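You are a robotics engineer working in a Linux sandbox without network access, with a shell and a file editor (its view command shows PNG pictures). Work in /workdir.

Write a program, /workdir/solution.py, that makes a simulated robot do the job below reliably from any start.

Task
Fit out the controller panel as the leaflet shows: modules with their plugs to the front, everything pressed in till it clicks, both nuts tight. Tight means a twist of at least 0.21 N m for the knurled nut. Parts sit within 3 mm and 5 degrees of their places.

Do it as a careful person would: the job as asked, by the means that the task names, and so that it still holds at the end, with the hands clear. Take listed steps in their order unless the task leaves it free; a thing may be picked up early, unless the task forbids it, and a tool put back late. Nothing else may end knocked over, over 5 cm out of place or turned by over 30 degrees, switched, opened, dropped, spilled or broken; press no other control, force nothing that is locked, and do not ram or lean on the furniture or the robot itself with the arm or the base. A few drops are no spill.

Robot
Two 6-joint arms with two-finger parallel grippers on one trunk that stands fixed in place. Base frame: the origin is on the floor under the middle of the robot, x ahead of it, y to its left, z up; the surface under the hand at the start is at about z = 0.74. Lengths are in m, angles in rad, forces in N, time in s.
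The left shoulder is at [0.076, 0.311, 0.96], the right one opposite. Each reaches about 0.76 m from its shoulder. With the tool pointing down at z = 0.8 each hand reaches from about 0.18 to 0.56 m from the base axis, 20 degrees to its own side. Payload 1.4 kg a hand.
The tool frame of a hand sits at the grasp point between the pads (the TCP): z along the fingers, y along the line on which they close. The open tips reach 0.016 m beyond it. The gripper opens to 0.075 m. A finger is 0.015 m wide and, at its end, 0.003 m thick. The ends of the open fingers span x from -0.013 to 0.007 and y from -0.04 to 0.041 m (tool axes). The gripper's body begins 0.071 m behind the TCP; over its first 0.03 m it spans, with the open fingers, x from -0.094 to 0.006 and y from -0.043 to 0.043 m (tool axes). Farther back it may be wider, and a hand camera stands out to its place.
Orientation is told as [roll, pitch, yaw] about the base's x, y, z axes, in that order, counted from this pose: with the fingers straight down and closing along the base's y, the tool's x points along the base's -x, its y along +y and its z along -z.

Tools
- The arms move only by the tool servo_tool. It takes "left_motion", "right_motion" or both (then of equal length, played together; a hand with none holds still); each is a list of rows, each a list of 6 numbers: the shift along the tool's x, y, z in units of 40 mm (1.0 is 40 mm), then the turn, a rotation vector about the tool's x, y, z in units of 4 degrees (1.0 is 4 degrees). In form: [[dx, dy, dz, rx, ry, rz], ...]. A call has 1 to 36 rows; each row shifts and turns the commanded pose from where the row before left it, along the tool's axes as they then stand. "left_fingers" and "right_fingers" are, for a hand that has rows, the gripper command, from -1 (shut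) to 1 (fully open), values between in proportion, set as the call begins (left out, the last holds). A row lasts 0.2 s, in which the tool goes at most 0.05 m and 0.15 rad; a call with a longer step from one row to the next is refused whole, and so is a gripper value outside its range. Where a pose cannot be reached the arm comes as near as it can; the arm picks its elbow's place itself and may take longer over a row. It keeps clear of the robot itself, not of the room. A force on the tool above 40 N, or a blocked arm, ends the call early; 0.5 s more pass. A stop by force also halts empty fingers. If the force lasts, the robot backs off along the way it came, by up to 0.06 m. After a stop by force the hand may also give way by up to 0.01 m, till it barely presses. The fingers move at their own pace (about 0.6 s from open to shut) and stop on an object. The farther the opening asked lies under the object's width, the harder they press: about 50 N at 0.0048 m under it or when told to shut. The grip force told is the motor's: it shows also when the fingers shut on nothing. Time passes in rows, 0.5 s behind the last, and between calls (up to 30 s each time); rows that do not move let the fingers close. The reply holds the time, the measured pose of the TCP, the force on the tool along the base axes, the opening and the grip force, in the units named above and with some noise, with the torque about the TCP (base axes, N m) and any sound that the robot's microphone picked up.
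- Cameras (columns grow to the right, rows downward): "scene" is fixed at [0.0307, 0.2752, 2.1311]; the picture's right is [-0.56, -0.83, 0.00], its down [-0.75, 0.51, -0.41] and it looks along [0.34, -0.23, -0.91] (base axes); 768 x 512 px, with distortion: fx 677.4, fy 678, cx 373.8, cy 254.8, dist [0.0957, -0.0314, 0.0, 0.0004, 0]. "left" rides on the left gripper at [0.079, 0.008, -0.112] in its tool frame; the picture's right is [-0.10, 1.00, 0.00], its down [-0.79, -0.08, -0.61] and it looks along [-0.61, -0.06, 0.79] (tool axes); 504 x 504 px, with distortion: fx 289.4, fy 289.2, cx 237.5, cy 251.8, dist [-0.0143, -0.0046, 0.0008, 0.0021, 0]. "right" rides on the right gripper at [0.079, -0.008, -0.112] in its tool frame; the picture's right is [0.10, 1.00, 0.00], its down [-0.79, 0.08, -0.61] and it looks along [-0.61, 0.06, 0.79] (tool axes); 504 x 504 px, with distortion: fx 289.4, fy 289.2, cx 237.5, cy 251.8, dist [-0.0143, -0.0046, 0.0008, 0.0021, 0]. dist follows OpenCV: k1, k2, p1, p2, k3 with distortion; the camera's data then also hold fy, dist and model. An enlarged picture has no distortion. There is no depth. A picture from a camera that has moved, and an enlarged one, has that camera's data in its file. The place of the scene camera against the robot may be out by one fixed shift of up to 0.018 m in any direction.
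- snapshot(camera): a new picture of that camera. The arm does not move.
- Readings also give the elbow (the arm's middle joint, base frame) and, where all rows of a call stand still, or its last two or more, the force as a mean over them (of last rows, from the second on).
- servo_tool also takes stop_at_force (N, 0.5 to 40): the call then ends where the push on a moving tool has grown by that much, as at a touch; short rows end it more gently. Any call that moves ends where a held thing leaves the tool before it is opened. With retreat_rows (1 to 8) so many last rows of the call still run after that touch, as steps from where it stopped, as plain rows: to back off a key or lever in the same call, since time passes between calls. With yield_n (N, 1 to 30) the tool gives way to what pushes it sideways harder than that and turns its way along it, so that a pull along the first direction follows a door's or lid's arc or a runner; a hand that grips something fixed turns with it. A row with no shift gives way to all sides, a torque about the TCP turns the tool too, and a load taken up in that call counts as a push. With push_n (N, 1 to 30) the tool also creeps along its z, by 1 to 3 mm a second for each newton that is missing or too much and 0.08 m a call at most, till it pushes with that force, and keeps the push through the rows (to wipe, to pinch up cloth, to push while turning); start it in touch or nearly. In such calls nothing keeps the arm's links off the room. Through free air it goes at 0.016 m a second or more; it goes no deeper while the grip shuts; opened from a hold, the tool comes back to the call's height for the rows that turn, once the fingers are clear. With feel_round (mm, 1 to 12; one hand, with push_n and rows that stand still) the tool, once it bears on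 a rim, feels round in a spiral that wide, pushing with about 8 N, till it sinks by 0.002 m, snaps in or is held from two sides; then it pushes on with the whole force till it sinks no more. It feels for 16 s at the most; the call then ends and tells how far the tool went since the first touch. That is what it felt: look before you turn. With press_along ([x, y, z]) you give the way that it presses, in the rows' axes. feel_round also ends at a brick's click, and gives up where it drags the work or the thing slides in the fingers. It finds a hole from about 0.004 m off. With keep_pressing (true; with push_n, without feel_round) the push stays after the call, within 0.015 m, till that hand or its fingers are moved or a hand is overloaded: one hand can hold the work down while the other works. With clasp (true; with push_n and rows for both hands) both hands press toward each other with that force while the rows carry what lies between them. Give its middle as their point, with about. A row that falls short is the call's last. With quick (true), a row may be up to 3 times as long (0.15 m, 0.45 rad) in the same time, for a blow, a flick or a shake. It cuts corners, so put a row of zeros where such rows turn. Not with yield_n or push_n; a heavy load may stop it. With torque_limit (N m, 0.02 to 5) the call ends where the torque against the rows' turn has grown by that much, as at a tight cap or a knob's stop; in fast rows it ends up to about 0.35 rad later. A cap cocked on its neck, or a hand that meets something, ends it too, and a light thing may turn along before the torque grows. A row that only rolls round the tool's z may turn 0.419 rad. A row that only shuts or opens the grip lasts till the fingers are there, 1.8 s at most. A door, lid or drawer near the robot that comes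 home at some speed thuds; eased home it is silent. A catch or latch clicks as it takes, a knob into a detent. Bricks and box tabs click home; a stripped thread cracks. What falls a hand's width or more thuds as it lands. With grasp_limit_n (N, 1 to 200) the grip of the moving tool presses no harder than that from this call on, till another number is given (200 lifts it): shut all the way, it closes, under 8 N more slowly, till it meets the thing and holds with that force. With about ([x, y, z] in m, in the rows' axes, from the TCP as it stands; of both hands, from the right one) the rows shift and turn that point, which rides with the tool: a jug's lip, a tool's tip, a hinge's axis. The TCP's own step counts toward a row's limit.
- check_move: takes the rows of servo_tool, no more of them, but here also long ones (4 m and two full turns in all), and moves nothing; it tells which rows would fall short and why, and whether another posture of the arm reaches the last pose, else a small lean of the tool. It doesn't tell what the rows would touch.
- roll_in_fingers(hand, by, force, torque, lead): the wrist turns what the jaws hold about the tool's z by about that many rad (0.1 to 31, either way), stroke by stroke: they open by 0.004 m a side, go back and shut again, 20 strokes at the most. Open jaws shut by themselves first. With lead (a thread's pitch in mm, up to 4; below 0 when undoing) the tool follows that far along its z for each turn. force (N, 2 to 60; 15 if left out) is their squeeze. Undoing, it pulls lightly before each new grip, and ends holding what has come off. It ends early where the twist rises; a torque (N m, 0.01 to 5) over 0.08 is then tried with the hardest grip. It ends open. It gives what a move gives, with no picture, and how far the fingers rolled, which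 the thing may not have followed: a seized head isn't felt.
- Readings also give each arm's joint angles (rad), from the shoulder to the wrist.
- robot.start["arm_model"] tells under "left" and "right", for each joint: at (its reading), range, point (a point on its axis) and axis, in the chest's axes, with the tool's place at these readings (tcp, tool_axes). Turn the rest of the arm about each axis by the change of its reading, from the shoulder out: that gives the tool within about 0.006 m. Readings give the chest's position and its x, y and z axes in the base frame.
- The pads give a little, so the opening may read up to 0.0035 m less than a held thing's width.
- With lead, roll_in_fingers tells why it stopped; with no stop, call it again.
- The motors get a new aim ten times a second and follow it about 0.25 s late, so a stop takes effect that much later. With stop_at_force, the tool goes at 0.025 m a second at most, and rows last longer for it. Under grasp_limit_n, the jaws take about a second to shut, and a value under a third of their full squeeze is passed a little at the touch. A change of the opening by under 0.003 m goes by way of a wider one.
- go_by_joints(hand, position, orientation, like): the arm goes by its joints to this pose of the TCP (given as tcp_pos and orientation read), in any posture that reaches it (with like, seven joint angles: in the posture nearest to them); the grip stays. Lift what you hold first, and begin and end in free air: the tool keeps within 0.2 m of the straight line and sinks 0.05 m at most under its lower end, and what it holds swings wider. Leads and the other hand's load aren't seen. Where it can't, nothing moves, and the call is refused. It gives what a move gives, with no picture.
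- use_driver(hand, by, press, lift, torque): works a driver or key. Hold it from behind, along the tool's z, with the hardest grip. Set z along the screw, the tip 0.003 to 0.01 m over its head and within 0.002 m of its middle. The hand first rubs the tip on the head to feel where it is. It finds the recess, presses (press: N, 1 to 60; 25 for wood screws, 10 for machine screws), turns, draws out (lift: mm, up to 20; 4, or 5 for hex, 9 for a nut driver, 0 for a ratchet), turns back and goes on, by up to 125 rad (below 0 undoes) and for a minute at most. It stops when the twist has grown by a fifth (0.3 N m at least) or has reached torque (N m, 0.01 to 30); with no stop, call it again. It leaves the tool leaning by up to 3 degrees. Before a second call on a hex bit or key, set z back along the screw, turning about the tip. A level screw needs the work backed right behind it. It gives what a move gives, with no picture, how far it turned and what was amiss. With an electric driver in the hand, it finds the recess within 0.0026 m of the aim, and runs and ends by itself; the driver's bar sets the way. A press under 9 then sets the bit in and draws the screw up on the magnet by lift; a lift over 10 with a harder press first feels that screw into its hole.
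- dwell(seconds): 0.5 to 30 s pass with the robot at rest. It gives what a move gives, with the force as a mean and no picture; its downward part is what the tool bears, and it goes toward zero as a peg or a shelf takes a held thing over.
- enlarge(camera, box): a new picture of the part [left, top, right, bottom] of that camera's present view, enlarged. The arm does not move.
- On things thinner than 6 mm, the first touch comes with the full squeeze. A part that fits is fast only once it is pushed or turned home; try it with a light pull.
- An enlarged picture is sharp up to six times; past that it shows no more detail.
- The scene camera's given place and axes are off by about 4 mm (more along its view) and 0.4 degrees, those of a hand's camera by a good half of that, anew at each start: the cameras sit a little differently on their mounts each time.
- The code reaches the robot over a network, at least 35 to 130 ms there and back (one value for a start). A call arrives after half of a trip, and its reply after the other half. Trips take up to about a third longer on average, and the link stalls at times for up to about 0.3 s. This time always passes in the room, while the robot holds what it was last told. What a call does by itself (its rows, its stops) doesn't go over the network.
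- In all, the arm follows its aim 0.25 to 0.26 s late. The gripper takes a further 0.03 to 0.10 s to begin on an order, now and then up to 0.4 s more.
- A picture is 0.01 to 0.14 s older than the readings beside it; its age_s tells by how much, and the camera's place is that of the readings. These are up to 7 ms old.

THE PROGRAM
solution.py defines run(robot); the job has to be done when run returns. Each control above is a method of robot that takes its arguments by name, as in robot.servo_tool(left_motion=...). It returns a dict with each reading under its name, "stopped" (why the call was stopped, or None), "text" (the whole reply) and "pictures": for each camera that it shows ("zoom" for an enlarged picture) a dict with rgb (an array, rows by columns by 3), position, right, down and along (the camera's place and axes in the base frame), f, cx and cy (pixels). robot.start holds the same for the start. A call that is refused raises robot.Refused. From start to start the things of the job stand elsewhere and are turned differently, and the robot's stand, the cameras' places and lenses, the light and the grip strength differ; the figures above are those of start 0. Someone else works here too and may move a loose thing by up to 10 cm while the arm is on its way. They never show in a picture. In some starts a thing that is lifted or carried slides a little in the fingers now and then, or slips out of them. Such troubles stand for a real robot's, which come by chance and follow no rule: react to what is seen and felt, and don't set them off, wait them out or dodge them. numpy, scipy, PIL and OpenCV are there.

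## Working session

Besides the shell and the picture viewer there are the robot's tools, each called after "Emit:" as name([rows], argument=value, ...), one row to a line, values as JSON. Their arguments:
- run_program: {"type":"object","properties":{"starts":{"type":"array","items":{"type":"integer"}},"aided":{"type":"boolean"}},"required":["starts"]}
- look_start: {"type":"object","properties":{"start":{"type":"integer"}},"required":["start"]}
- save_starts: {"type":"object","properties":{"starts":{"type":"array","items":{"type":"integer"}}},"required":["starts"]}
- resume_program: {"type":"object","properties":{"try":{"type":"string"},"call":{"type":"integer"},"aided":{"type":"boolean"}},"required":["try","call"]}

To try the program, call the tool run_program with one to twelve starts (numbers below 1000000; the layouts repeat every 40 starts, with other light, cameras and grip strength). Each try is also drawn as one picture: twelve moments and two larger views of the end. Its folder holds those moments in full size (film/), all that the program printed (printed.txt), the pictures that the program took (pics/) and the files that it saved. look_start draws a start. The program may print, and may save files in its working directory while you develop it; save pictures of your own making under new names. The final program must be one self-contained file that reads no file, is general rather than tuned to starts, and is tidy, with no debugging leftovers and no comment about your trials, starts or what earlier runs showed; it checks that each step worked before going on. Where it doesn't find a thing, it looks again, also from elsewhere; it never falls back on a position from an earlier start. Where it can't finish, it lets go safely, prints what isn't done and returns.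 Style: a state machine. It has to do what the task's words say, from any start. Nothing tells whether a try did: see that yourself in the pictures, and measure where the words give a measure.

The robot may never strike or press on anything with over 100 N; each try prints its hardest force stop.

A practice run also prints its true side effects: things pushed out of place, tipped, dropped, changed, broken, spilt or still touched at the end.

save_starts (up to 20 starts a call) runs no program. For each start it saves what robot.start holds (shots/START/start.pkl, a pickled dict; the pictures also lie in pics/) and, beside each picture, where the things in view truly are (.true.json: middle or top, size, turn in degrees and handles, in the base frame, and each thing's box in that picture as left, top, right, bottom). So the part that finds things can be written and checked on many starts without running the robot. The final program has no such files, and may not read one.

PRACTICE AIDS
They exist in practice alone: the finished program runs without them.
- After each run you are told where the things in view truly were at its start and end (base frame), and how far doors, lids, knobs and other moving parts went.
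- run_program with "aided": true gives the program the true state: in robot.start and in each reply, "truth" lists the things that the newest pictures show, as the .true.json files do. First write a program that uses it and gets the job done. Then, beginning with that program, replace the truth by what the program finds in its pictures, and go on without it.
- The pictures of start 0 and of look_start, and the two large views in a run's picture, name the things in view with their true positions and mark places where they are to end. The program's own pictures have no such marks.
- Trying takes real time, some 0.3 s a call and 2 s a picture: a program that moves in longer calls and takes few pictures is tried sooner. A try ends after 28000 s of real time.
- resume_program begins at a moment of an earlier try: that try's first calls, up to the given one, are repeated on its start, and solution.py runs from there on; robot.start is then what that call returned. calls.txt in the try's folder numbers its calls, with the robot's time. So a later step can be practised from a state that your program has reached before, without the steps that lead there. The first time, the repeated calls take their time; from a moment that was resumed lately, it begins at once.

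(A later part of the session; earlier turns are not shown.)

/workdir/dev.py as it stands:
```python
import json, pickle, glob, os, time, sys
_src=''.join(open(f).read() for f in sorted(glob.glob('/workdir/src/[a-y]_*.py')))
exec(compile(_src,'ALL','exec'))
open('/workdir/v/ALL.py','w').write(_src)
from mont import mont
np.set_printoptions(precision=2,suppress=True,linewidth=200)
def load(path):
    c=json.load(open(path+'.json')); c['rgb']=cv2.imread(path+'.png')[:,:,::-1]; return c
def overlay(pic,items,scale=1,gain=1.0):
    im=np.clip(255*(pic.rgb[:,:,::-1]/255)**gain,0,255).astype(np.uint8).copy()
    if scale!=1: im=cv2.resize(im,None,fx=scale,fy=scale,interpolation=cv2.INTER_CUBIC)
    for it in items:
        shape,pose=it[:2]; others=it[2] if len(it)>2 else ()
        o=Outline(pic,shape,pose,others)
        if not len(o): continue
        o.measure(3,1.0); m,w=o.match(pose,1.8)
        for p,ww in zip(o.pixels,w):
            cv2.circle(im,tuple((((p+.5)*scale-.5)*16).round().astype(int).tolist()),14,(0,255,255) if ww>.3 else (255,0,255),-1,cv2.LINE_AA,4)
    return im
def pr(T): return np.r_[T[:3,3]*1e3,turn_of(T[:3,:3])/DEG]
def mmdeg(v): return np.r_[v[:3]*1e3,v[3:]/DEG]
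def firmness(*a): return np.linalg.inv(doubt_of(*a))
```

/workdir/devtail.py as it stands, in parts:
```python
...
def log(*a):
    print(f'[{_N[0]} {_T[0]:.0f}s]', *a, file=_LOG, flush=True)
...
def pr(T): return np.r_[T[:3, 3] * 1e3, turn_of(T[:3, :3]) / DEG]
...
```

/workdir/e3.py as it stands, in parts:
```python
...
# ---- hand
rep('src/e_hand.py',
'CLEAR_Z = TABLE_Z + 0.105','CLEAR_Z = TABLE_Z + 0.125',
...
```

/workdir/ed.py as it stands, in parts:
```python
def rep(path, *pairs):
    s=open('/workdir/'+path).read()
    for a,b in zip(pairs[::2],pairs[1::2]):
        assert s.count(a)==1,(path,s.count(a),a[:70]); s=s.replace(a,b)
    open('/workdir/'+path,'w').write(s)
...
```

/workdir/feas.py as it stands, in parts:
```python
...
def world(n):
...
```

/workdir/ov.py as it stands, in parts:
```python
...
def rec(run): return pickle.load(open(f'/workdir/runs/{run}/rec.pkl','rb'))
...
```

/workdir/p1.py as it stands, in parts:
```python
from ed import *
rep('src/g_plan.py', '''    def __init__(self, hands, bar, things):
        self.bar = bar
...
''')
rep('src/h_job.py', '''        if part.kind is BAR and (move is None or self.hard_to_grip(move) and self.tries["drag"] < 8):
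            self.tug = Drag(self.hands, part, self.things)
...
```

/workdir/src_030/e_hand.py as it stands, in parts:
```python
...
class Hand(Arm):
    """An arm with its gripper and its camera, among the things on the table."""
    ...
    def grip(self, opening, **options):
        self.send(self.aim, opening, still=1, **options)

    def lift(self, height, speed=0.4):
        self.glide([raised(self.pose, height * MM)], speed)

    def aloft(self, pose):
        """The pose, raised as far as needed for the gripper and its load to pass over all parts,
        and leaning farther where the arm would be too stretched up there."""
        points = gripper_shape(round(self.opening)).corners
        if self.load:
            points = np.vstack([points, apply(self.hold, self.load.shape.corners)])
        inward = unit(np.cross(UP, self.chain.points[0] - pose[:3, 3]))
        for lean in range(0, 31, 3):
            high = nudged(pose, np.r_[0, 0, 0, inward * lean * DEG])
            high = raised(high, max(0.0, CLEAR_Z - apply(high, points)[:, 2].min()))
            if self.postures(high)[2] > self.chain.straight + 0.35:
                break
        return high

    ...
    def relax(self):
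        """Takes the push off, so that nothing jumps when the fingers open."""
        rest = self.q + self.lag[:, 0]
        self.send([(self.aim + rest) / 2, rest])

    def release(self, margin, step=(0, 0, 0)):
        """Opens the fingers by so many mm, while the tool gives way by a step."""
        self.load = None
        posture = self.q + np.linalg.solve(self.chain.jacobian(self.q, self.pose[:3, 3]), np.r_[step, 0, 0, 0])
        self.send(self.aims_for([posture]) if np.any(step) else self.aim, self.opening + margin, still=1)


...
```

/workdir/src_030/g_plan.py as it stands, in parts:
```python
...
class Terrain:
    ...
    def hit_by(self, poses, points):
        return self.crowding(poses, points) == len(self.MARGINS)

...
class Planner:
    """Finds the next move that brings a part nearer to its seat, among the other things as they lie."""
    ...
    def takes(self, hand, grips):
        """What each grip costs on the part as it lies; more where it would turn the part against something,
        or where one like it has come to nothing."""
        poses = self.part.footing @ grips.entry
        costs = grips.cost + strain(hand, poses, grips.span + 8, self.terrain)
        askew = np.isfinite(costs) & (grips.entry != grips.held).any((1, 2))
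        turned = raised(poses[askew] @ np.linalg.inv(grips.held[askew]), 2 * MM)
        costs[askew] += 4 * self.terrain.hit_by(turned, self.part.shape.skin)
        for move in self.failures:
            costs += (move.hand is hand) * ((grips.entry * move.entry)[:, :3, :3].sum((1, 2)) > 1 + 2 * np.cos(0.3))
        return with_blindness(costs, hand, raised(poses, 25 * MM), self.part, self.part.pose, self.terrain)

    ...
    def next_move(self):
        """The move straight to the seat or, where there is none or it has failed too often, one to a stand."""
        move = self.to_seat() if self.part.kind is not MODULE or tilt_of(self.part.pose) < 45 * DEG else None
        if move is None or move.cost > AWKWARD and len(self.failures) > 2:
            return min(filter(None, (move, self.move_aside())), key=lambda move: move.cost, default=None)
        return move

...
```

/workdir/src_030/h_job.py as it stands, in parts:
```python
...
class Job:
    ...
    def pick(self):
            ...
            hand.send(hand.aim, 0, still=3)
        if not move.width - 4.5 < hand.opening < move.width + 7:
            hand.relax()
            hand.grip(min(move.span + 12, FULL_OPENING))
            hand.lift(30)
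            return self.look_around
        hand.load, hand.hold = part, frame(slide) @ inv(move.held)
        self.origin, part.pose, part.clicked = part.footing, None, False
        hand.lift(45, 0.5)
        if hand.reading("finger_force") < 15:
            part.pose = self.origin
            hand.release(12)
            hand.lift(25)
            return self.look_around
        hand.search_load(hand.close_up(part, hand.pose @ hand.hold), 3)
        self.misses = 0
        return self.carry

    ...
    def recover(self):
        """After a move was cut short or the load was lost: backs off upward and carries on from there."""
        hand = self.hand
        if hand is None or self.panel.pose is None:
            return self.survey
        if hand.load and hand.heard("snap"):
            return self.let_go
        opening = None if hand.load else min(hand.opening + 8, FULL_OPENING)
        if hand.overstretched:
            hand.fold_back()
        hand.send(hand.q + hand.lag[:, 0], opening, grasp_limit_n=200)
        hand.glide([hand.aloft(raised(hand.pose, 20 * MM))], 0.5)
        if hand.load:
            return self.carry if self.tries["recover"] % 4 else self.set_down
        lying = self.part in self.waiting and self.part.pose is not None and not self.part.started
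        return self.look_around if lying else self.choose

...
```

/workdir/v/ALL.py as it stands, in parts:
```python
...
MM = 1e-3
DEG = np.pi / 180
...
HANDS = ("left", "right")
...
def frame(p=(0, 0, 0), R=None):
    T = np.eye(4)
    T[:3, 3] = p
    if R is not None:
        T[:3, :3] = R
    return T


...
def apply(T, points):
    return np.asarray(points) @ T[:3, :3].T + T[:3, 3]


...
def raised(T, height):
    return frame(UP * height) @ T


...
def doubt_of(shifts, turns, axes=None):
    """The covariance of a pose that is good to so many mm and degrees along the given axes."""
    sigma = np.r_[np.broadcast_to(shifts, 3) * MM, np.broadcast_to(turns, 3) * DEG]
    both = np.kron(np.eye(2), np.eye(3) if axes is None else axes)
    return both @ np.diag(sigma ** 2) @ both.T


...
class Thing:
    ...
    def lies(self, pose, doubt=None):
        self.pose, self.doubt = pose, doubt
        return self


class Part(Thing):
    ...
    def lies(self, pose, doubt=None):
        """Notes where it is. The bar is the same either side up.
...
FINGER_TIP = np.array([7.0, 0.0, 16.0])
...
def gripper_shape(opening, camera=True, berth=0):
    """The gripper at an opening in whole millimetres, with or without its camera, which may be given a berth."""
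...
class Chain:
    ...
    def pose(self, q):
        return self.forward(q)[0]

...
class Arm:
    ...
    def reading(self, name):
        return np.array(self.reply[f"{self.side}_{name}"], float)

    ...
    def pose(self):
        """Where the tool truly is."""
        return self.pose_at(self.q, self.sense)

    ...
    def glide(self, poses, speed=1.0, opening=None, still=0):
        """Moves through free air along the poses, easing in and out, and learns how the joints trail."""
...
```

```bash
cd /workdir; python - <<'E'
import pickle
d=pickle.load(open('runs/029_start89/rec.pkl','rb'))
for i in range(546,574):
    n,k,r=d['rec'][i-1]
    if 'right_opening' in r: print(i,n,round(r['right_opening']*1e3,1),r['right_finger_force'],[round(v*1e3) for v in r['right_tcp_pos']])
E
python ov.py 029_start89 325 s1 2>&1 | tail -2
```

```text
547 servo_tool 55.9 0.0 [662, -281, 780]
549 servo_tool 55.9 0.1 [665, -278, 762]
550 servo_tool 28.1 54.7 [667, -280, 761]
551 servo_tool 28.1 54.5 [667, -281, 765]
552 servo_tool 28.2 55.4 [667, -282, 762]
553 servo_tool 28.2 55.0 [668, -282, 763]
554 servo_tool 28.2 55.0 [667, -282, 762]
555 servo_tool 28.3 54.7 [668, -282, 763]
556 servo_tool 28.3 55.0 [668, -282, 763]
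557 servo_tool 28.3 55.5 [668, -281, 763]
558 servo_tool 28.3 55.2 [668, -281, 763]
559 servo_tool 28.5 55.3 [668, -281, 764]
560 servo_tool 28.5 55.2 [668, -280, 764]
561 servo_tool 28.5 55.1 [668, -280, 764]
562 servo_tool 28.5 55.3 [668, -280, 764]
563 servo_tool 28.6 54.8 [669, -280, 765]
564 servo_tool 28.6 54.9 [668, -280, 764]
565 servo_tool 28.6 55.0 [669, -279, 766]
566 servo_tool 28.6 54.9 [668, -279, 765]
567 servo_tool 28.6 54.9 [668, -279, 765]
568 servo_tool 28.6 54.9 [668, -279, 765]
569 servo_tool 28.6 55.0 [669, -278, 766]
570 servo_tool 28.6 55.1 [668, -278, 765]
571 servo_tool 21.1 54.6 [666, -280, 901]
572 go_by_joints 21.1 54.6 [666, -280, 897]
573 servo_tool 21.1 54.7 [527, 63, 878]
```

View /workdir/v/a.png

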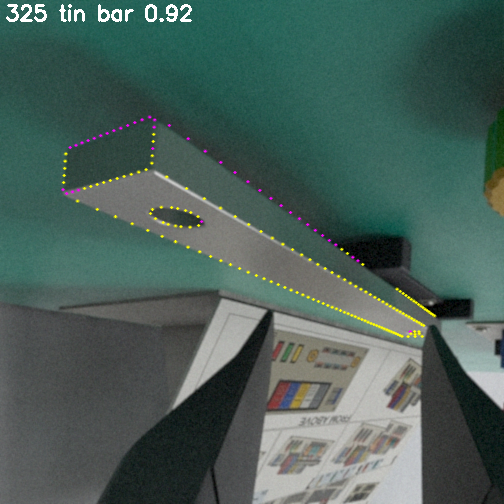

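```bash
cd /workdir; python - <<'E'
import glob,re,collections
out=collections.Counter()
for f in sorted(glob.glob('runs/0[12]*_start*/log.txt')):
    if int(f[5:8])<14: continue
    L=[l for l in open(f) if '== ' in l or 'TROUBLE' in l]
    seq=[('T:'+l.split('TROUBLE')[1].strip()[:28] if 'TROUBLE' in l else l.split('== ')[1].strip()) for l in L]
    for i,s in enumerate(seq):
        if s.startswith('T:') and 'slipped' not in s and i and not seq[i-1].startswith(('push','press','T:','drag')):
            if seq[i+1:i+2] and seq[i+1].startswith('recover'):
                print(f[5:-8], '|'.join(x.split()[0] if not x.startswith('T:') else x for x in seq[i-1:i+5]), seq[i-1].split()[-1])
E
```

```text
014_start0 look_around|T:stopped in row 16 (left hand|recover|choose|find|tour module
014_start10 set_down|T:out of reach|recover|T:out of reach|recover|carry relay
014_start10 recover|T:out of reach|recover|carry|hover|back_off relay
014_start10 pick|T:stopped in row 1 (right hand|recover|choose|plan|approach bar
014_start13 hover|T:stopped in row 18 (left hand|recover|carry|hover|land module
014_start2 pick|T:stopped in row 11 (left hand|recover|choose|plan|approach plug
014_start3 hover|T:stopped in row 16 (right han|recover|carry|hover|land module
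014_start3 hover|T:stopped in row 8 (right hand|recover|carry|hover|back_off module
016_start12 set_down|T:the arm was held up|recover|carry|set_down|T:the arm was held up bar
016_start12 set_down|T:the arm was held up|recover|carry|set_down|T:the arm was held up bar
016_start12 set_down|T:the arm was held up|recover|carry|set_down|T:the arm was held up bar
016_start12 set_down|T:the arm was held up|recover|carry|set_down|T:the arm was held up bar
016_start12 set_down|T:the arm was held up|recover|carry|set_down|T:the arm was held up bar
016_start12 set_down|T:the arm was held up|recover|carry|set_down|T:the arm was held up bar
016_start12 set_down|T:the arm was held up|recover|carry|set_down|T:the arm was held up bar
016_start12 set_down|T:the arm was held up|recover|carry|set_down|T:the arm was held up bar
016_start12 set_down|T:the arm was held up|recover|carry|set_down|T:the arm was held up bar
016_start12 set_down|T:the arm was held up|recover|carry|set_down|T:the arm was held up bar
016_start12 set_down|T:the arm was held up|recover|carry|set_down|T:the arm was held up bar
016_start12 set_down|T:the arm was held up|recover|finish|set_down|T:the arm was held up bar
016_start13 regrip|T:out of reach|recover|choose|plan|approach module
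016_start19 pick|T:stopped in row 4 (right hand|recover|choose|plan|drag bar
016_start19 pick|T:stopped in row 4 (right hand|recover|choose|plan|approach bar
016_start19 pick|T:stopped in row 4 (right hand|recover|choose|plan|approach bar
016_start19 pick|T:stopped in row 4 (right hand|recover|choose|plan|approach bar
016_start19 pick|T:stopped in row 4 (right hand|recover|choose|plan|approach bar
016_start19 pick|T:stopped in row 4 (right hand|recover|choose|plan|approach bar
016_start19 pick|T:stopped in row 4 (right hand|recover|choose|plan|approach bar
016_start19 pick|T:stopped in row 4 (right hand|recover|choose|plan|approach bar
016_start19 pick|T:stopped in row 4 (right hand|recover|choose|finish|choose bar
017_start3 let_go|T:the arm was held up|recover|look_around|choose|plan bar
018_start0 screw|T:stopped in row 17 (left hand|recover|choose|reach_nut|screw nut
018_start0 screw|T:stopped in row 21 (left hand|recover|choose|reach_nut|screw nut
018_start0 screw|T:stopped in row 14 (left hand|recover|choose|reach_nut|screw nut
018_start0 screw|T:stopped in row 14 (left hand|recover|choose|reach_nut|screw nut
018_start0 screw|T:stopped in row 18 (left hand|recover|choose|reach_nut|screw nut
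018_start1 screw|T:out of reach|recover|choose|reach_nut|screw nut
018_start1 screw|T:out of reach|recover|choose|reach_nut|screw nut
018_start11 screw|T:stopped in row 16 (left hand|recover|choose|reach_nut|screw nut
018_start12 land|T:stopped in row 8 (left hand)|recover|carry|set_down|choose plug
018_start12 screw|T:stopped in row 18 (left hand|recover|choose|reach_nut|screw nut
018_start13 screw|T:stopped in row 14 (left hand|recover|choose|reach_nut|T:the arm was held up nut
018_start13 reach_nut|T:the arm was held up|recover|choose|reach_nut|screw nut
018_start14 screw|T:stopped in row 19 (left hand|recover|choose|reach_nut|screw nut
018_start9 reach_nut|T:the arm was held up|recover|choose|reach_nut|screw nut
018_start9 screw|T:out of reach|recover|choose|reach_nut|screw nut
018_start9 screw|T:out of reach|recover|choose|reach_nut|screw nut
018_start9 screw|T:out of reach|recover|choose|reach_nut|screw nut
018_start9 screw|T:out of reach|recover|choose|reach_nut|screw nut
019_start0 screw|T:stopped in row 15 (left hand|recover|choose|reach_nut|screw nut
019_start13 screw|T:stopped in row 7 (left hand)|recover|choose|reach_nut|screw nut
019_start13 screw|T:stopped in row 13 (left hand|recover|choose|reach_nut|tighten nut
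019_start13 screw|T:out of reach|recover|choose|reach_nut|look_around nut
019_start17 pick|T:the arm was held up|recover|T:stopped in row 8 (right hand|recover|carry fuse
019_start17 recover|T:stopped in row 8 (right hand|recover|carry|set_down fuse
019_start9 pick|T:stopped in row 1 (right hand|recover|look_around|choose|plan bar
019_start9 screw|T:out of reach|recover|choose|reach_nut|screw nut
021_start15 set_down|T:out of reach|recover|carry|set_down|T:out of reach module
021_start15 set_down|T:out of reach|recover|carry|set_down|T:out of reach module
021_start15 set_down|T:out of reach|recover|carry|set_down|T:out of reach module
021_start15 set_down|T:out of reach|recover|carry|set_down|T:out of reach module
021_start15 set_down|T:out of reach|recover|carry|set_down|T:out of reach module
021_start15 set_down|T:out of reach|recover|carry|set_down|T:out of reach module
021_start15 set_down|T:out of reach|recover|carry|set_down|T:out of reach module
021_start15 set_down|T:out of reach|recover|carry|set_down|T:out of reach module
021_start15 set_down|T:out of reach|recover|carry|set_down|T:out of reach module
021_start15 set_down|T:out of reach|recover|carry|set_down|T:out of reach module
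021_start15 set_down|T:out of reach|recover|carry|set_down|T:out of reach module
021_start15 set_down|T:out of reach|recover|carry|set_down|T:out of reach module
021_start15 set_down|T:out of reach|recover|carry|set_down|T:out of reach module
021_start15 set_down|T:out of reach|recover|carry|set_down|T:out of reach module
021_start15 set_down|T:out of reach|recover|carry|set_down|T:out of reach module
021_start15 set_down|T:out of reach|recover|carry|set_down|T:out of reach module
021_start15 set_down|T:out of reach|recover|carry|set_down|T:out of reach module
021_start15 set_down|T:out of reach|recover|carry|set_down|T:out of reach module
021_start15 set_down|T:out of reach|recover|carry|set_down|T:out of reach module
021_start15 set_down|T:out of reach|recover|carry|set_down|T:out of reach module
021_start15 set_down|T:out of reach|recover|carry|set_down|T:out of reach module
021_start15 set_down|T:out of reach|recover|carry|set_down|T:out of reach module
021_start15 set_down|T:out of reach|recover|finish|set_down|T:out of reach module
021_start15 set_down|T:out of reach|recover|carry|set_down|T:out of reach module
021_start15 set_down|T:out of reach|recover|carry|set_down|T:out of reach module
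021_start15 set_down|T:out of reach|recover|carry|set_down|T:out of reach module
021_start15 set_down|T:out of reach|recover|carry|set_down|T:out of reach module
021_start15 set_down|T:out of reach|recover|carry|set_down|T:out of reach module
021_start15 set_down|T:out of reach|recover|carry|set_down|T:out of reach module
021_start15 set_down|T:out of reach|recover|carry|set_down|T:out of reach module
021_start15 set_down|T:out of reach|recover|carry|set_down|T:out of reach module
021_start15 set_down|T:out of reach|recover|carry|set_down|T:out of reach module
021_start15 set_down|T:out of reach|recover|carry|set_down|T:out of reach module
021_start15 set_down|T:out of reach|recover|carry|set_down|T:out of reach module
021_start15 set_down|T:out of reach|recover|carry|set_down|T:out of reach module
021_start15 set_down|T:out of reach|recover|carry|set_down|T:out of reach module
021_start15 set_down|T:out of reach|recover|carry|set_down|T:out of reach module
021_start15 set_down|T:out of reach|recover|carry|set_down|T:out of reach module
021_start15 set_down|T:out of reach|recover|carry|set_down|T:out of reach module
021_start15 set_down|T:out of reach|recover|carry|set_down|T:out of reach module
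021_start15 set_down|T:out of reach|recover|carry|set_down|T:out of reach module
021_start15 set_down|T:out of reach|recover|carry|set_down|T:out of reach module
021_start15 set_down|T:out of reach|recover|carry|set_down|T:out of reach module
021_start15 set_down|T:out of reach|recover|carry|set_down|T:out of reach module
021_start15 set_down|T:out of reach|recover|carry|set_down|T:out of reach module
021_start15 set_down|T:out of reach|recover module
022_start3 pick|T:stopped in row 5 (right hand|recover|carry|set_down|look_around module
023_start121 screw|T:out of reach|recover|choose|reach_nut|tighten nut
023_start123 pick|T:stopped in row 4 (right hand|recover|look_around|choose|plan bar
023_start123 screw|T:stopped in row 15 (left hand|recover|choose|reach_nut|tighten nut
023_start128 screw|T:stopped in row 18 (left hand|recover|choose|reach_nut|tighten nut
023_start137 screw|T:stopped in row 12 (left hand|recover|choose|reach_nut|tighten nut
023_start137 screw|T:stopped in row 6 (left hand)|recover|choose|reach_nut|tighten nut
023_start137 screw|T:stopped in row 19 (left hand|recover|choose|reach_nut|tighten nut
023_start138 screw|T:stopped in row 21 (left hand|recover|choose|reach_nut|tighten nut
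023_start139 screw|T:stopped in row 22 (left hand|recover|choose|reach_nut|tighten nut
027_start125 screw|T:stopped in row 16 (left hand|recover|choose|reach_nut|screw nut
027_start161 screw|T:stopped in row 8 (left hand)|recover|choose|reach_nut|tighten nut
027_start161 screw|T:out of reach|recover|choose|reach_nut|screw nut
027_start161 screw|T:out of reach|recover|choose|reach_nut|screw nut
027_start161 screw|T:out of reach|recover|choose|reach_nut|tighten nut
027_start161 screw|T:out of reach|recover|choose|reach_nut|tighten nut
027_start161 screw|T:out of reach|recover|choose|reach_nut|tighten nut
027_start161 screw|T:out of reach|recover|choose|reach_nut|tighten nut
027_start86 screw|T:stopped in row 7 (left hand)|recover|choose|reach_nut|screw nut
027_start89 screw|T:stopped in row 22 (left hand|recover|choose|reach_nut|tighten nut
027_start96 pick|T:the arm was held up|recover|look_around|choose|plan module
027_start96 pick|T:the arm was held up|recover|look_around|finish|choose module
027_start99 pick|T:stopped in row 2 (right hand|recover|look_around|choose|plan bar
027_start99 pick|T:stopped in row 2 (right hand|recover|look_around|choose|plan bar
027_start99 screw|T:stopped in row 15 (left hand|recover|choose|reach_nut|tighten nut
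027_start99 screw|T:stopped in row 17 (left hand|recover|choose|reach_nut|tighten nut
027_start99 screw|T:stopped in row 18 (left hand|recover|choose|reach_nut|tighten nut
029_start161 let_go|T:stopped in row 3 (right hand|recover|choose|press|check bar
029_start173 screw|T:stopped in row 22 (left hand|recover|choose|reach_nut|tighten nut
029_start174 screw|T:stopped in row 22 (left hand|recover|choose|reach_nut|tighten nut
029_start174 screw|T:stopped in row 11 (left hand|recover|choose|reach_nut|tighten nut
029_start174 screw|T:stopped in row 12 (left hand|recover|choose|reach_nut|tighten nut
029_start43 screw|T:stopped in row 17 (right han|recover|choose|reach_nut|tighten nut
029_start56 screw|T:out of reach|recover|choose|reach_nut|tighten nut
029_start89 pick|T:the arm was held up|recover|T:stopped in row 7 (right hand|recover|T:stopped in row 9 (right hand bar
029_start89 recover|T:stopped in row 7 (right hand|recover|T:stopped in row 9 (right hand|recover|T:stopped in row 9 (right hand bar
029_start89 recover|T:stopped in row 9 (right hand|recover|T:stopped in row 9 (right hand|recover|T:stopped in row 9 (right hand bar
029_start89 recover|T:stopped in row 9 (right hand|recover|T:stopped in row 9 (right hand|recover|T:stopped in row 7 (right hand bar
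029_start89 recover|T:stopped in row 9 (right hand|recover|T:stopped in row 7 (right hand|recover|T:stopped in row 10 (right han bar
029_start89 recover|T:stopped in row 7 (right hand|recover|T:stopped in row 10 (right han|recover|T:stopped in row 9 (right hand bar
029_start89 recover|T:stopped in row 10 (right han|recover|T:stopped in row 9 (right hand|recover|T:stopped in row 8 (right hand bar
029_start89 recover|T:stopped in row 9 (right hand|recover|T:stopped in row 8 (right hand|recover|T:stopped in row 10 (right han bar
029_start89 recover|T:stopped in row 8 (right hand|recover|T:stopped in row 10 (right han|recover|carry bar
029_start89 recover|T:stopped in row 10 (right han|recover|carry|hover|back_off bar
029_start99 screw|T:stopped in row 6 (left hand)|recover|choose|reach_nut|screw nut
029_start99 screw|T:stopped in row 12 (left hand|recover|choose|reach_nut|tighten nut
029_start99 screw|T:stopped in row 13 (left hand|recover|choose|reach_nut|tighten nut
```

```bash
cd /workdir; cat dev.py; cat ed.py; cat feas.py | head -40; cat build.py
```

```text
import json, pickle, glob, os, time, sys
_src=''.join(open(f).read() for f in sorted(glob.glob('/workdir/src/[a-y]_*.py')))
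exec(compile(_src,'ALL','exec'))
open('/workdir/v/ALL.py','w').write(_src)
from mont import mont
np.set_printoptions(precision=2,suppress=True,linewidth=200)
def load(path):
    c=json.load(open(path+'.json')); c['rgb']=cv2.imread(path+'.png')[:,:,::-1]; return c
def overlay(pic,items,scale=1,gain=1.0):
    im=np.clip(255*(pic.rgb[:,:,::-1]/255)**gain,0,255).astype(np.uint8).copy()
    if scale!=1: im=cv2.resize(im,None,fx=scale,fy=scale,interpolation=cv2.INTER_CUBIC)
    for it in items:
        shape,pose=it[:2]; others=it[2] if len(it)>2 else ()
        o=Outline(pic,shape,pose,others)
        if not len(o): continue
        o.measure(3,1.0); m,w=o.match(pose,1.8)
        for p,ww in zip(o.pixels,w):
            cv2.circle(im,tuple((((p+.5)*scale-.5)*16).round().astype(int).tolist()),14,(0,255,255) if ww>.3 else (255,0,255),-1,cv2.LINE_AA,4)
    return im
def pr(T): return np.r_[T[:3,3]*1e3,turn_of(T[:3,:3])/DEG]
def mmdeg(v): return np.r_[v[:3]*1e3,v[3:]/DEG]
def firmness(*a): return np.linalg.inv(doubt_of(*a))
def rep(path, *pairs):
    s=open('/workdir/'+path).read()
    for a,b in zip(pairs[::2],pairs[1::2]):
        assert s.count(a)==1,(path,s.count(a),a[:70]); s=s.replace(a,b)
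    open('/workdir/'+path,'w').write(s)
def cut(path,a,b,new):
    s=open('/workdir/'+path).read(); assert s.count(a)==1,(s.count(a),a); i=s.index(a); j=len(s) if b is None else s.index(b,i+1)
    open('/workdir/'+path,'w').write(s[:i]+new+s[j:])
from dev import *
class Rb: pass
def world(n):
    r=Rb(); r.start=pickle.load(open(f'shots/{n}/start.pkl','rb')); T=json.load(open(f'shots/{n}/pics/000_scene.true.json'))['things']
    panel=Thing('panel',panel_shape(),False).lies(frame([.574,.030,.74]),doubt_of(.15,.07)); parts=parts_list(panel)
    def P(t,z=.74): return frame([*t['centre'][:2],z])@yawed((t['yaw']+90)*DEG)
    D=doubt_of((2.5,2.5,.3),(.3,.3,3))
    for p,nm in zip(parts,('power','processor','safety','input','output')):
        for t in T:
            if t['name'].startswith(nm): p.lies(P(t),D)
    for p in parts[5:10]: p.lies(frame([.48,dict(red=.249,white=.287,blue=.325,grey=.363,yellow=.401)[p.colour],.743]),D)
    R=[t for t in T if 'relay' in t['name']]
    for p,t in zip([parts[i] for i in (10,11,13,12)],R): p.lies(P(t),D)
    for p in parts[14:17]: p.lies(frame([.565,dict(red=-.187,yellow=-.225,green=-.263)[p.colour],.743]),D)
    for t in T:
        if 'bar' in t['name']: parts[17].lies(frame([*t['centre'][:2],t['centre'][2]-.004])@yawed(t['yaw']*DEG),D)
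    rng=np.random.default_rng(n)
    for p,y in zip(parts[18:],(-.34,-.39)): p.lies(frame([rng.uniform(.5,.78),y,.74]),D)
    fix=[Thing('plug rack',rack_shape(192,9),False).lies(frame([.48,.325,.74]),D),Thing('fuse rack',rack_shape(114,14),False).lies(frame([.565,-.225,.74]),D),Thing('rest',rest_shape(),False).lies(frame([.657,-.235,.74]),D)]
    return r,panel,parts,[panel]+parts+fix
def desc(m):
    if m is None: return 'NONE'
    T=m.part.pose@m.entry; G=m.target@m.held; lean=lambda T:np.degrees(np.arccos(-T[2,2])); hd=lambda T:np.degrees(np.arctan2(-T[0,1],T[1,1]))
    tip=apply(m.held,FINGER_TIP*MM)/MM
    return f"{m.hand.side[0]}{lean(T):.0f}@{hd(T):.0f}>{hd(G):.0f} a{tip[0]:.0f}d{m.part.kind.height-tip[2]:.0f}"+(f" sk{np.degrees(np.linalg.norm(gap(m.entry,m.held)[3:])):.0f}" if not np.allclose(m.entry,m.held) else '')+('' if m.final else f' ST({m.target[0,3]:.2f},{m.target[1,3]:.2f})')+f' c{m.cost:.1f}'
if __name__=='__main__':
  sel=eval(sys.argv[2]) if len(sys.argv)>2 else range(20)
  for n in eval(sys.argv[1]):
    r,panel,parts,things=world(n); H=[Hand(r,s,things) for s in HANDS]; out=[]; t=time.time()
    for i,p in enumerate(parts):
        if p.pose is not None and i in sel:
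            o=f'{i}({p.pose[0,3]:.2f},{p.pose[1,3]:.2f},{yaw_of(p.pose)/DEG:.0f})' if p.kind in(MODULE,BAR,NUT) else f'{i}'
            for k in range(3):
                m=Planner(H,p,things).next_move(); o+=' '+desc(m)
                if m is None or m.final: break
                p.pose=m.target
            out.append(o)
        p.pose=p.goal
    print(n,' | '.join(out),f'{time.time()-t:.0f}s',flush=True)
import sys,glob
src=''.join(open(f).read() for f in sorted(glob.glob('/workdir/src/[a-y]_*.py')))
for extra in sys.argv[1:]: src+='\n\n'+open(extra).read()
compile(src,'solution.py','exec');open('/workdir/solution.py','w').write(src);print(len(src.split('\n')),'lines')
```

```bash
cd /workdir; python - <<'E'
from ed import *
rep('src/e_hand.py','''    def aloft(self, pose):''','''    def hoist(self, goal):
        """Goes up to a pose; False where the load is stuck and doesn't come along."""
        least = self.pose[2, 3] + 10 * MM
        try:
            self.glide([goal], 0.5)
        except Trouble:
            if not self.load or self.pose[2, 3] > least:
                raise
            return False
        return True

    def aloft(self, pose):''')
rep('src/h_job.py','''        hand.lift(45, 0.5)
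        if hand.reading("finger_force") < 15:
            part.pose = self.origin
            hand.release(12)
''','''        if not hand.hoist(raised(hand.pose, 45 * MM)) or hand.reading("finger_force") < 15:
            part.pose = self.origin
            self.failures.append(move)
            hand.relax()
            hand.release(12)
''','''        hand.glide([hand.aloft(raised(hand.pose, 20 * MM))], 0.5)
        if hand.load:
''','''        if not hand.hoist(hand.aloft(raised(hand.pose, 20 * MM))):
            return self.let_go
        if hand.load:
''')
rep('src/g_plan.py','''        """What each grip costs on the part as it lies; more where it would turn the part against something,
        or where one like it has come to nothing."""''','''        """What each grip costs on the part as it lies; more where it would turn the part against something,
        where the fingers would catch something else as they shut, or where one like it has come to nothing."""''',
'''        for move in self.failures:
            costs += (move.hand''','''        for width in np.unique(grips.width[np.isfinite(costs)]):
            these = np.isfinite(costs) & (grips.width == width)
            costs[these] += 5 * self.terrain.hit_by(poses[these], gripper_shape(round(width), False).skin)
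        for move in self.failures:
            costs += (move.hand''')
E
cat > t89.py <<'E'
from feas import *
r,panel,parts,things=world(9)
H=[Hand(r,s,things) for s in HANDS]
d=pickle.load(open('runs/029_start89/rec.pkl','rb')); L=d['looks'][325]
off=np.array([.574-.557,.030-.032,0])
for p in parts[:17]: p.pose=p.goal
bar=parts[17]
for dy in (0,.01,-.01,.02):
    bar.lies(frame(off+(0,dy,0))@L['pose'],doubt_of(2,2)); things[-1].pose=frame(np.array([.643,-.233,.74])+off)
    t=time.time(); m=Planner(H,bar,things,[]).next_move()
    print(pr(bar.pose),m.hand.side,round(m.cost,1),round(m.skew/DEG),apply(m.held,FINGER_TIP*MM)/MM,m.grip[5],pr(m.target)[:3],round(time.time()-t,1))
E
python t89.py; cp src/g_plan.py /tmp/g_new.py; cp src_030/g_plan.py src/g_plan.py; python t89.py; cp /tmp/g_new.py src/g_plan.py
```

```text
[ 665.21 -272.75  748.74   -1.35   -1.48   86.69] right 7.7 30 [0.85 0.   1.5 ] (np.float64(0.0), 50) [527.4  81.  794.1] 0.4
[ 665.21 -262.75  748.74   -1.35   -1.48   86.69] right 6.7 30 [ 1.35  0.   -5.  ] (np.float64(0.0), 45) [527.4  81.  802.1] 0.1
[ 665.21 -282.75  748.74   -1.35   -1.48   86.69] right 7.1 45 [ 0.36  0.   -2.  ] (np.float64(0.0), 45) [527.4  81.  802.1] 0.1
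[ 665.21 -252.75  748.74   -1.35   -1.48   86.69] right 6.0 30 [ 1.35  0.   -5.  ] (np.float64(0.0), 45) [527.4  81.  802.1] 0.2
[ 665.21 -272.75  748.74   -1.35   -1.48   86.69] right 6.2 30 [ 1.35  0.   -5.  ] (np.float64(0.0), 45) [527.4  81.  802.1] 0.4
[ 665.21 -262.75  748.74   -1.35   -1.48   86.69] right 6.7 30 [ 1.35  0.   -5.  ] (np.float64(0.0), 45) [527.4  81.  802.1] 0.1
[ 665.21 -282.75  748.74   -1.35   -1.48   86.69] right 6.3 45 [ 1.35  0.   -5.  ] (np.float64(0.0), 45) [527.4  81.  802.1] 0.1
[ 665.21 -252.75  748.74   -1.35   -1.48   86.69] right 6.0 30 [ 1.35  0.   -5.  ] (np.float64(0.0), 45) [527.4  81.  802.1] 0.2
```

```bash
cd /workdir; cat src/a_geo.py src/f_find.py
```

```text
import collections
import contextlib
import dataclasses
import functools
import itertools

import cv2
import numpy as np
from scipy import ndimage
from scipy.spatial import ConvexHull
from scipy.spatial.transform import Rotation

MM = 1e-3
DEG = np.pi / 180
TABLE_Z = 0.74
UP = np.array([0.0, 0.0, 1.0])
TOOL_DOWN = np.diag([-1.0, 1.0, -1.0])
HANDS = ("left", "right")


# ---------------------------------------------------------------- poses

def unit(v):
    v = np.asarray(v, float)
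    return v / np.maximum(np.linalg.norm(v, axis=-1, keepdims=True), 1e-12)


def turn(rotvec):
    return cv2.Rodrigues(np.asarray(rotvec, float))[0]


def turn_of(R):
    return Rotation.from_matrix(R).as_rotvec()


def turned_about(axis, angle, v):
    angle = np.asarray(angle)[..., None]
    along = (v @ axis)[..., None] * axis
    return along + (v - along) * np.cos(angle) + np.cross(axis, v) * np.sin(angle)


def angle_about(axis, u, v):
    """The turn about the axis that takes u toward v."""
    return np.arctan2(np.cross(u, v) @ axis, (u * v).sum(-1) - (u @ axis) * (v @ axis))


def turn_between(u, v):
    axis = unit(np.cross(u, v))
    return axis * angle_about(axis, u, v)


def frame(p=(0, 0, 0), R=None):
    T = np.eye(4)
    T[:3, 3] = p
    if R is not None:
        T[:3, :3] = R
    return T


def shift(x=0.0, y=0.0, z=0.0):
    """A shift given in millimetres."""
    return frame(np.array([x, y, z]) * MM)


def yawed(angle):
    return frame(R=turn(UP * angle))


def leaning(yaw, lean):
    """Tool turn with the closing line level and the tips leaning away from the camera."""
    return frame(R=turn(UP * yaw) @ turn([0, -lean, 0]) @ TOOL_DOWN)


def inv(T):
    return frame(-T[:3, :3].T @ T[:3, 3], T[:3, :3].T)


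def apply(T, points):
    return np.asarray(points) @ T[:3, :3].T + T[:3, 3]


def nudged(T, step, pivot=None):
    """T shifted by step[:3] and turned by step[3:] about the pivot (outer axes)."""
    pivot = T[:3, 3] if pivot is None else pivot
    R = turn(step[3:])
    return frame(pivot + step[:3] + R @ (T[:3, 3] - pivot), R @ T[:3, :3])


def gap(T, goal):
    """The step that nudges T onto the goal."""
    return np.r_[goal[:3, 3] - T[:3, 3], turn_of(goal[:3, :3] @ T[:3, :3].T)]


def gap_at(T, goal, pivot):
    """The step that nudges T onto the goal about a pivot."""
    return np.r_[apply(goal @ inv(T), pivot) - pivot, gap(T, goal)[3:]]


def between(T, goal, share):
    return nudged(T, gap(T, goal) * share)


def raised(T, height):
    return frame(UP * height) @ T


def yaw_of(T):
    return np.arctan2(T[1, 0] - T[0, 1], T[0, 0] + T[1, 1])


def tilt_of(T):
    return np.arccos(np.clip(T[2, 2], -1, 1))


def upward_axis(T):
    axis = np.abs(T[2, :3]).argmax()
    return tuple(np.eye(3)[axis] * np.sign(T[2, axis]))


def wrapped(angle, period=2 * np.pi):
    return (angle + period / 2) % period - period / 2


def ramp(x, low, high):
    return np.clip((x - low) / (high - low), 0, 1)


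# ---------------------------------------------------------------- searching the table

WORK_AREA = np.array([[0.17, -0.62], [0.92, 0.62]])
FOUND, SURE = 0.56, 0.78
MAT_HUE = 165.0
HUES = {"red": (1, 15), "orange": (26, 10), "yellow": (49, 14), "green": (128, 20), "teal": (186, 11),
        "blue": (221, 20), "mat": (MAT_HUE, 12)}
TINTS = ["dark", "pale", *HUES]


def tints(rgb, mat_hue=MAT_HUE, mat_level=110.0):
    """How much each pixel looks like each tint, judged against the mat's hue and brightness."""
    hue, vivid, value = np.moveaxis(cv2.cvtColor(np.asarray(rgb, np.float32), cv2.COLOR_RGB2HSV), -1, 0)
    hue = hue - (mat_hue - MAT_HUE) * ramp(np.abs(hue - mat_hue), 60, 30)
    level = value / mat_level
    vivid = ramp(vivid, 0.3, 0.45) * ramp(level, 0.15, 0.3)
    maps = [(1 - vivid) * ramp(level, 0.95, 0.65), (1 - vivid) * ramp(level, 0.5, 0.75)]
    maps += [vivid / (1 + (wrapped(hue - middle, 360) / width) ** 6) for middle, width in HUES.values()]
    return np.array(maps, np.float32)


@functools.lru_cache(maxsize=None)
def tint_of(colour):
    return int(tints([[colour]]).argmax())


class Overview(Picture):
    """Pictures taken from one spot, redrawn as one view straight down on the work area.
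    That of a hand's camera is partly covered by the gripper, and ends where it gets too flat."""

    def __init__(self, pictures, doubt, gripper=None, pixel=0.8 * MM, step=8):
        self.doubt, self.cover = doubt, [] if gripper is None else [(*gripper, 2 * MM)]
        self.cell = 2 * pixel
        eye = pictures[0].eye
        points, shown = self.grid(pictures[0], step * pixel)
        self.shown = cv2.resize(np.float32(shown), None, fx=step, fy=step) > 0.9
        cy, cx = (points[0, 0, :2] - eye[:2]) / pixel + (step - 1) / 2
        super().__init__({"rgb": np.zeros(self.shown.shape + (3,), np.float32), "position": eye, "right": (0, -1, 0),
                          "down": (-1, 0, 0), "along": (0, 0, -1), "f": (eye[2] - TABLE_Z) / pixel, "cx": cx, "cy": cy})
        for picture in pictures:
            pixels = cv2.resize(np.float32(picture.project(points)), None, fx=step, fy=step)
            inside = picture.inside(pixels, 1) & self.shown
            colours = cv2.remap(picture.rgb, pixels, None, cv2.INTER_LINEAR)[inside]
            gain = 1 if picture is pictures[0] else (self.rgb[inside].sum() + 1) / (colours.sum() + 1)
            self.rgb[inside] = colours * gain
        self.rgb = np.uint8(self.rgb.clip(0, 255).round())
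        small = np.float32(cv2.resize(self.rgb, None, fx=0.5, fy=0.5, interpolation=cv2.INTER_AREA))
        hue, vivid, value = np.moveaxis(cv2.cvtColor(small, cv2.COLOR_RGB2HSV), -1, 0)
        mat = (vivid > 0.4) & (np.abs(hue - MAT_HUE) < 22) & (value > 20)
        if not mat.any():
            mat = ~mat
        near = cv2.GaussianBlur(np.dstack([value * mat, mat]).astype(np.float32), (0, 0), 30)
        self.level = (near[..., 0] + 0.02 * (np.median(value[mat]) + 1)) / (near[..., 1] + 0.02)
        self.tints = np.float16(tints(small, np.median(hue[mat]), self.level) * self.shown[::2, ::2])

    def grid(self, picture, spacing):
        """A grid of points over the part of the work area that a picture shows, and which of them it shows."""
        x, y = np.meshgrid(*(np.arange(high, low, -spacing) for low, high in WORK_AREA.T), indexing="ij")
        points = np.dstack([x, y, np.full(x.shape, TABLE_Z)])
        shown = picture.inside(picture.project(points), 1)
        for shape, pose, slack in self.cover:
            back, sight = inv(pose), unit(picture.eye - points)
            hidden = shape.hides(apply(back, picture.eye), apply(back, points.reshape(-1, 3)), slack)
            shown &= ~hidden.reshape(x.shape) & (sight[..., 2] > 0.44)
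        box = ndimage.find_objects(np.uint8(shown))[0] if shown.any() else np.s_[:]
        return points[box], shown[box]

    def inside(self, pixels, margin=3):
        column, row = np.moveaxis(np.clip(pixels, 0, self.size - 1).astype(int), -1, 0)
        return super().inside(pixels, margin) & self.shown[row, column]

    def fit(self, thing, pose, doubt, known, reaches=(7, 4, 3)):
        others = [(other.shape, other.pose, -0.5 * MM) for other in known]
        return fit_pose([self], thing.shape, pose, doubt, others + self.cover, reaches)

    def lightness(self, shape, pose):
        """How bright the top of a shape's first solid is against the mat around it."""
        corners = apply(pose, shape.solids[0][2])
        top = corners[np.argsort(-corners[:, 2])[:4]]
        points = (top.mean(0) + np.linspace(0.3, 0.85, 4)[:, None, None] * (top - top.mean(0))).reshape(-1, 3)
        return np.percentile(self.sample(self.project(points)).mean(1) / self.sample(self.cells(points), self.level), 70)

    def cells(self, points):
        """Where the points lie in the maps of the tints."""
        return self.project(points) / 2 - 0.25

    def point_at(self, cell, height):
        ray = self.rays(2 * np.asarray(cell, float) + 0.5)[0]
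        return self.eye + ray * (TABLE_Z + height - self.eye[2]) / ray[2]

    def draw(self, bodies, corner=(0, 0), size=None):
        """The tint that the shapes would show in each cell, or -1."""
        drawing = np.full(self.tints.shape[1:] if size is None else size[::-1], -1, np.int8)
        solids = [(apply(pose, solid[2]), paint) for shape, pose in bodies
                  for solid, paint in zip(shape.solids, shape.paints) if paint is not None]
        for points, paint in sorted(solids, key=lambda solid: solid[0][:, 2].max()):
            hull = cv2.convexHull(np.round((self.cells(points).clip(-2000, 2000) - corner) * 8).astype(np.int32))
            cv2.fillConvexPoly(drawing, hull, tint_of(paint), cv2.LINE_8, 3)
        return drawing


def resting_poses(thing, upset):
    """The ways in which a thing can lie on the table, as poses around the spot under its first solid.
    One that was upset may also stand on its head, and a nut on its rim."""
    attitudes = [((0, 0, 0), thing.kind.period if thing.loose else 2 * np.pi)]
    if thing.loose and thing.kind is BAR:
        attitudes += [((31 * DEG, 0, 0), 2 * np.pi), ((np.pi / 2, 0, 0), np.pi)]
    elif thing.loose and thing.kind is NUT:
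        attitudes += [((0, -np.pi / 2, 0), 2 * np.pi), ((np.pi, 0, 0), 0)] * upset
    elif thing.loose:
        attitudes += [((np.pi / 2, 0, 0), 2 * np.pi), ((0, np.pi / 2, 0), 2 * np.pi)] + [((np.pi, 0, 0), np.pi)] * upset
    step = min(20 * DEG, 14 * MM / np.linalg.norm(thing.shape.corners[:, :2], axis=1).max())
    poses = []
    for rotvec, period in attitudes:
        middle = turn(rotvec) @ thing.shape.solids[0][2].mean(0)
        lying = frame(-np.r_[middle[:2], (thing.shape.corners @ turn(rotvec).T)[:, 2].min()], turn(rotvec))
        poses += [yawed(yaw) @ lying for yaw in np.linspace(0, period, max(1, round(period / step)), endpoint=False)]
    return poses


def likely_poses(view, thing, known, upset, most):
    """Blob by blob, the poses at which the thing would best explain the colours that no known thing explains.
    Pale sheets of paper, and what is drawn on them, count for less."""
    shape = thing.shape
    own = [tint_of(paint) for paint in shape.paints if paint is not None]
    explained = view.draw([(other.shape, other.pose) for other in known])
    pale = TINTS.index("pale")
    free = {tint: view.tints[tint] * (1 - cv2.dilate(np.float32(explained == tint), np.ones((3, 3))))
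            for tint in [*own, pale]}
    sheets = cv2.morphologyEx(np.uint8(ndimage.binary_fill_holes(free[pale] > 0.4)), cv2.MORPH_OPEN, np.ones((40, 40)))
    sheets = np.float32(cv2.dilate(sheets, np.ones((7, 7)))) * thing.loose
    free = {tint: free[tint] * (1 - sheets * (1 if tint == pale else 0.4 * upset)) for tint in own}
    width = np.median(np.ptp(shape.solids[0][2], axis=0)) / view.cell
    main = next(iter(free.values()))
    blobs = cv2.GaussianBlur(main, (0, 0), 0.3 * width) - cv2.GaussianBlur(main, (0, 0), 0.8 * width)
    peaks = np.argwhere((blobs == ndimage.maximum_filter(blobs, int(width))) & (blobs > 0.06))
    border = int(4 * np.ptp(shape.corners, axis=0).max() / view.cell) + 20
    free = {tint: np.pad(values, border) for tint, values in free.items()}
    for peak in sorted(peaks, key=lambda peak: -blobs[tuple(peak)])[:most]:
        found = []
        for resting in resting_poses(thing, upset):
            height = apply(resting, shape.solids[0][2])[:, 2].mean()
            spot = view.point_at(peak[::-1], height)
            pose = frame((*spot[:2], TABLE_Z)) @ resting
            cells = view.cells(apply(pose, shape.corners))
            corner, size = cells.min(0).astype(int) - 4, np.ptp(cells, axis=0).astype(int) + 10
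            leeway = size.max() // 2 - 4
            if size.max() + leeway > border:
                continue
            (left, top), (right, bottom) = corner - leeway + border, corner + size + leeway + border
            stamp = view.draw([(shape, pose)], corner, size)
            ring = cv2.dilate((stamp >= 0).astype(np.uint8), np.ones((7, 7))) > (stamp >= 0)
            score = sum(cv2.matchTemplate(values[top:bottom, left:right],
                                          np.float32((stamp == tint) / (stamp >= 0).sum() - 0.8 * ring / ring.sum()),
                                          cv2.TM_CCORR) for tint, values in free.items())
            _, fill, _, slide = cv2.minMaxLoc(score)
            found.append((fill, frame(view.point_at(peak[::-1] + slide - leeway, height) - spot) @ pose))
        yield [entry for entry in sorted(found, key=lambda entry: -entry[0])[:12 if upset else 4] if entry[0] > 0.25]


def bar_support(pose, rests):
    """The bar lies on the table, flat or on edge, or on both blocks of its rest or on one, or it leans on them."""
    axes, tilt = yawed(yaw_of(pose))[:3, :3], tilt_of(pose)
    line = apply(pose, np.outer(np.linspace(-88, 88, 60), (MM, 0, 0)))
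    near = not rests
    for rest in rests:
        line = apply(inv(rest.pose), line)
        borne = np.array([rest.shape.top_under(point) > 5 * MM for point in line])
        if borne[:28].any() and borne[32:].any() and tilt < 0.1:
            return 10 * MM, doubt_of((10, 8, 1), (3, 1, 6), axes), 1.0
        near = (np.abs(line[:, :2]) < (35 * MM, 60 * MM)).all(1).any()
    if 0.1 < tilt < 1.2:
        return 0.0, doubt_of((10, 8, 1), (2, 1, 6), axes), 1.0 if near else 0.8
    if tilt < 0.1 and near:
        return 5 * MM, doubt_of((10, 8, 5), (2, 3, 6), axes), 1.0
    return 0.0, doubt_of((10, 8, 0.5), (1, 0.5, 6), axes), 1.0


def support(thing, pose, known):
    """How far a resting pose has to be lifted onto what lies under it, the doubt about it then, and its odds."""
    if not thing.loose:
        return 0.0, doubt_of((8, 8, 0.3), (0.2, 0.2, 6)), 1.0
    if thing.kind is BAR:
        return bar_support(pose, [other for other in known if other.name == "rest"])
    middle = apply(pose, thing.shape.corners.mean(0))
    for other in known:
        top = other.shape.top_under(apply(inv(other.pose), middle))
        if not other.loose and top > 0:
            own_rack = other.name == f"{thing.kind.name} rack"
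            if own_rack and tilt_of(pose) < 0.1:
                return top - thing.kind.foot * MM, doubt_of((8, 8, 0.5), (0.7, 0.7, 8)), 1.0
            return top, doubt_of((8, 8, 5), (12, 12, 12)), 0.7 if own_rack else 0.87
    return 0.0, doubt_of((8, 8, 0.5), (0.7, 0.7, 12)), 1.0


def tipped_poses(view, thing, pose):
    """A pose tipped in all directions, as of a part that leans on something and shows in the same spot."""
    middle = apply(pose, thing.shape.solids[0][2].mean(0))
    ray = view.eye - middle
    for heading, angle in itertools.product(range(0, 360, 45), (17, 36)):
        tipped = nudged(pose, np.r_[0, 0, 0, turned_about(UP, heading * DEG, np.array([angle * DEG, 0, 0]))], middle)
        yield frame(ray / ray[2] * (TABLE_Z + 2 * MM - apply(tipped, thing.shape.corners)[:, 2].min())) @ tipped


def search(view, thing, known, upset=False, blobs=16):
    """Looks for a thing all over a view; gives the best fit, with its score lowered where colours don't fit.
    One that may have been upset is tried in rarer poses too, unless a usual one fits well."""
    def attempt(pose, doubt, odds, reaches=(7, 4, 3)):
        fit = view.fit(thing, pose, doubt, known, reaches)
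        fit.score *= odds
        fits.append((fit, odds))
        fits.sort(key=lambda entry: -entry[0].score)

    def attempt_resting(rare):
        for poses in likely_poses(view, thing, known, rare, blobs):
            for fill, pose in poses:
                height, doubt, odds = support(thing, pose, known)
                ray = view.eye - pose[:3, 3]
                unusual = rare or not upset and tilt_of(pose) > 1 and thing.kind is not BAR
                odds *= min(1.0, 0.4 + fill) * (0.8 + 0.2 * fill) * (0.92 if unusual else 1)
                attempt(frame(ray * height / ray[2]) @ pose, doubt, odds)
            if fits[0][0].score > 0.85:
                break

    fits = [(Fit(None), 0)]
    attempt_resting(False)
    if upset and fits[0][0].score < 0.7:
        attempt_resting(True)
    if upset and fits[0][0].score < 0.7 and thing.kind is not BAR:
        for fit, odds in fits[:6]:
            for pose in tipped_poses(view, thing, fit.pose) if fit.score > 0.25 else ():
                attempt(pose, doubt_of((8, 8, 5), 12), 0.85 * odds, (14, 9, 5, 3))
    return fits[0][0]


def borne_out(fit, view, views, thing, known):
    """How far (0 to 1) a fit in one of the views holds in the other views of the hands. Theirs count for more."""
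    checks = [other.fit(thing, fit.pose, fit.doubt + view.doubt + other.doubt, known)
              for other in views if other.cover and other is not view]
    shares = [1.0] + [min(1.0, check.score / PLAIN) for check in checks]
    return np.average(shares, weights=[fit.count] + [check.count for check in checks]) * (1 if view.cover else 0.9)


def search_views(views, thing, known, upset=False):
    """The best fit of a thing in any of the views, and its view. The plainest blobs of colour are tried first."""
    best = Fit(None), None
    for blobs in (16,) if thing.name.endswith("bar") else (3, 16):
        for view in views:
            if best[0].score < 0.88:
                fit = search(view, thing, known, upset and blobs > 3, blobs)
                if fit.score > best[0].score:
                    fit.score *= borne_out(fit, view, views, thing, known)
                best = max(best, (fit, view), key=lambda entry: entry[0].score)
        if best[0].score > SURE:
            break
    return best
```

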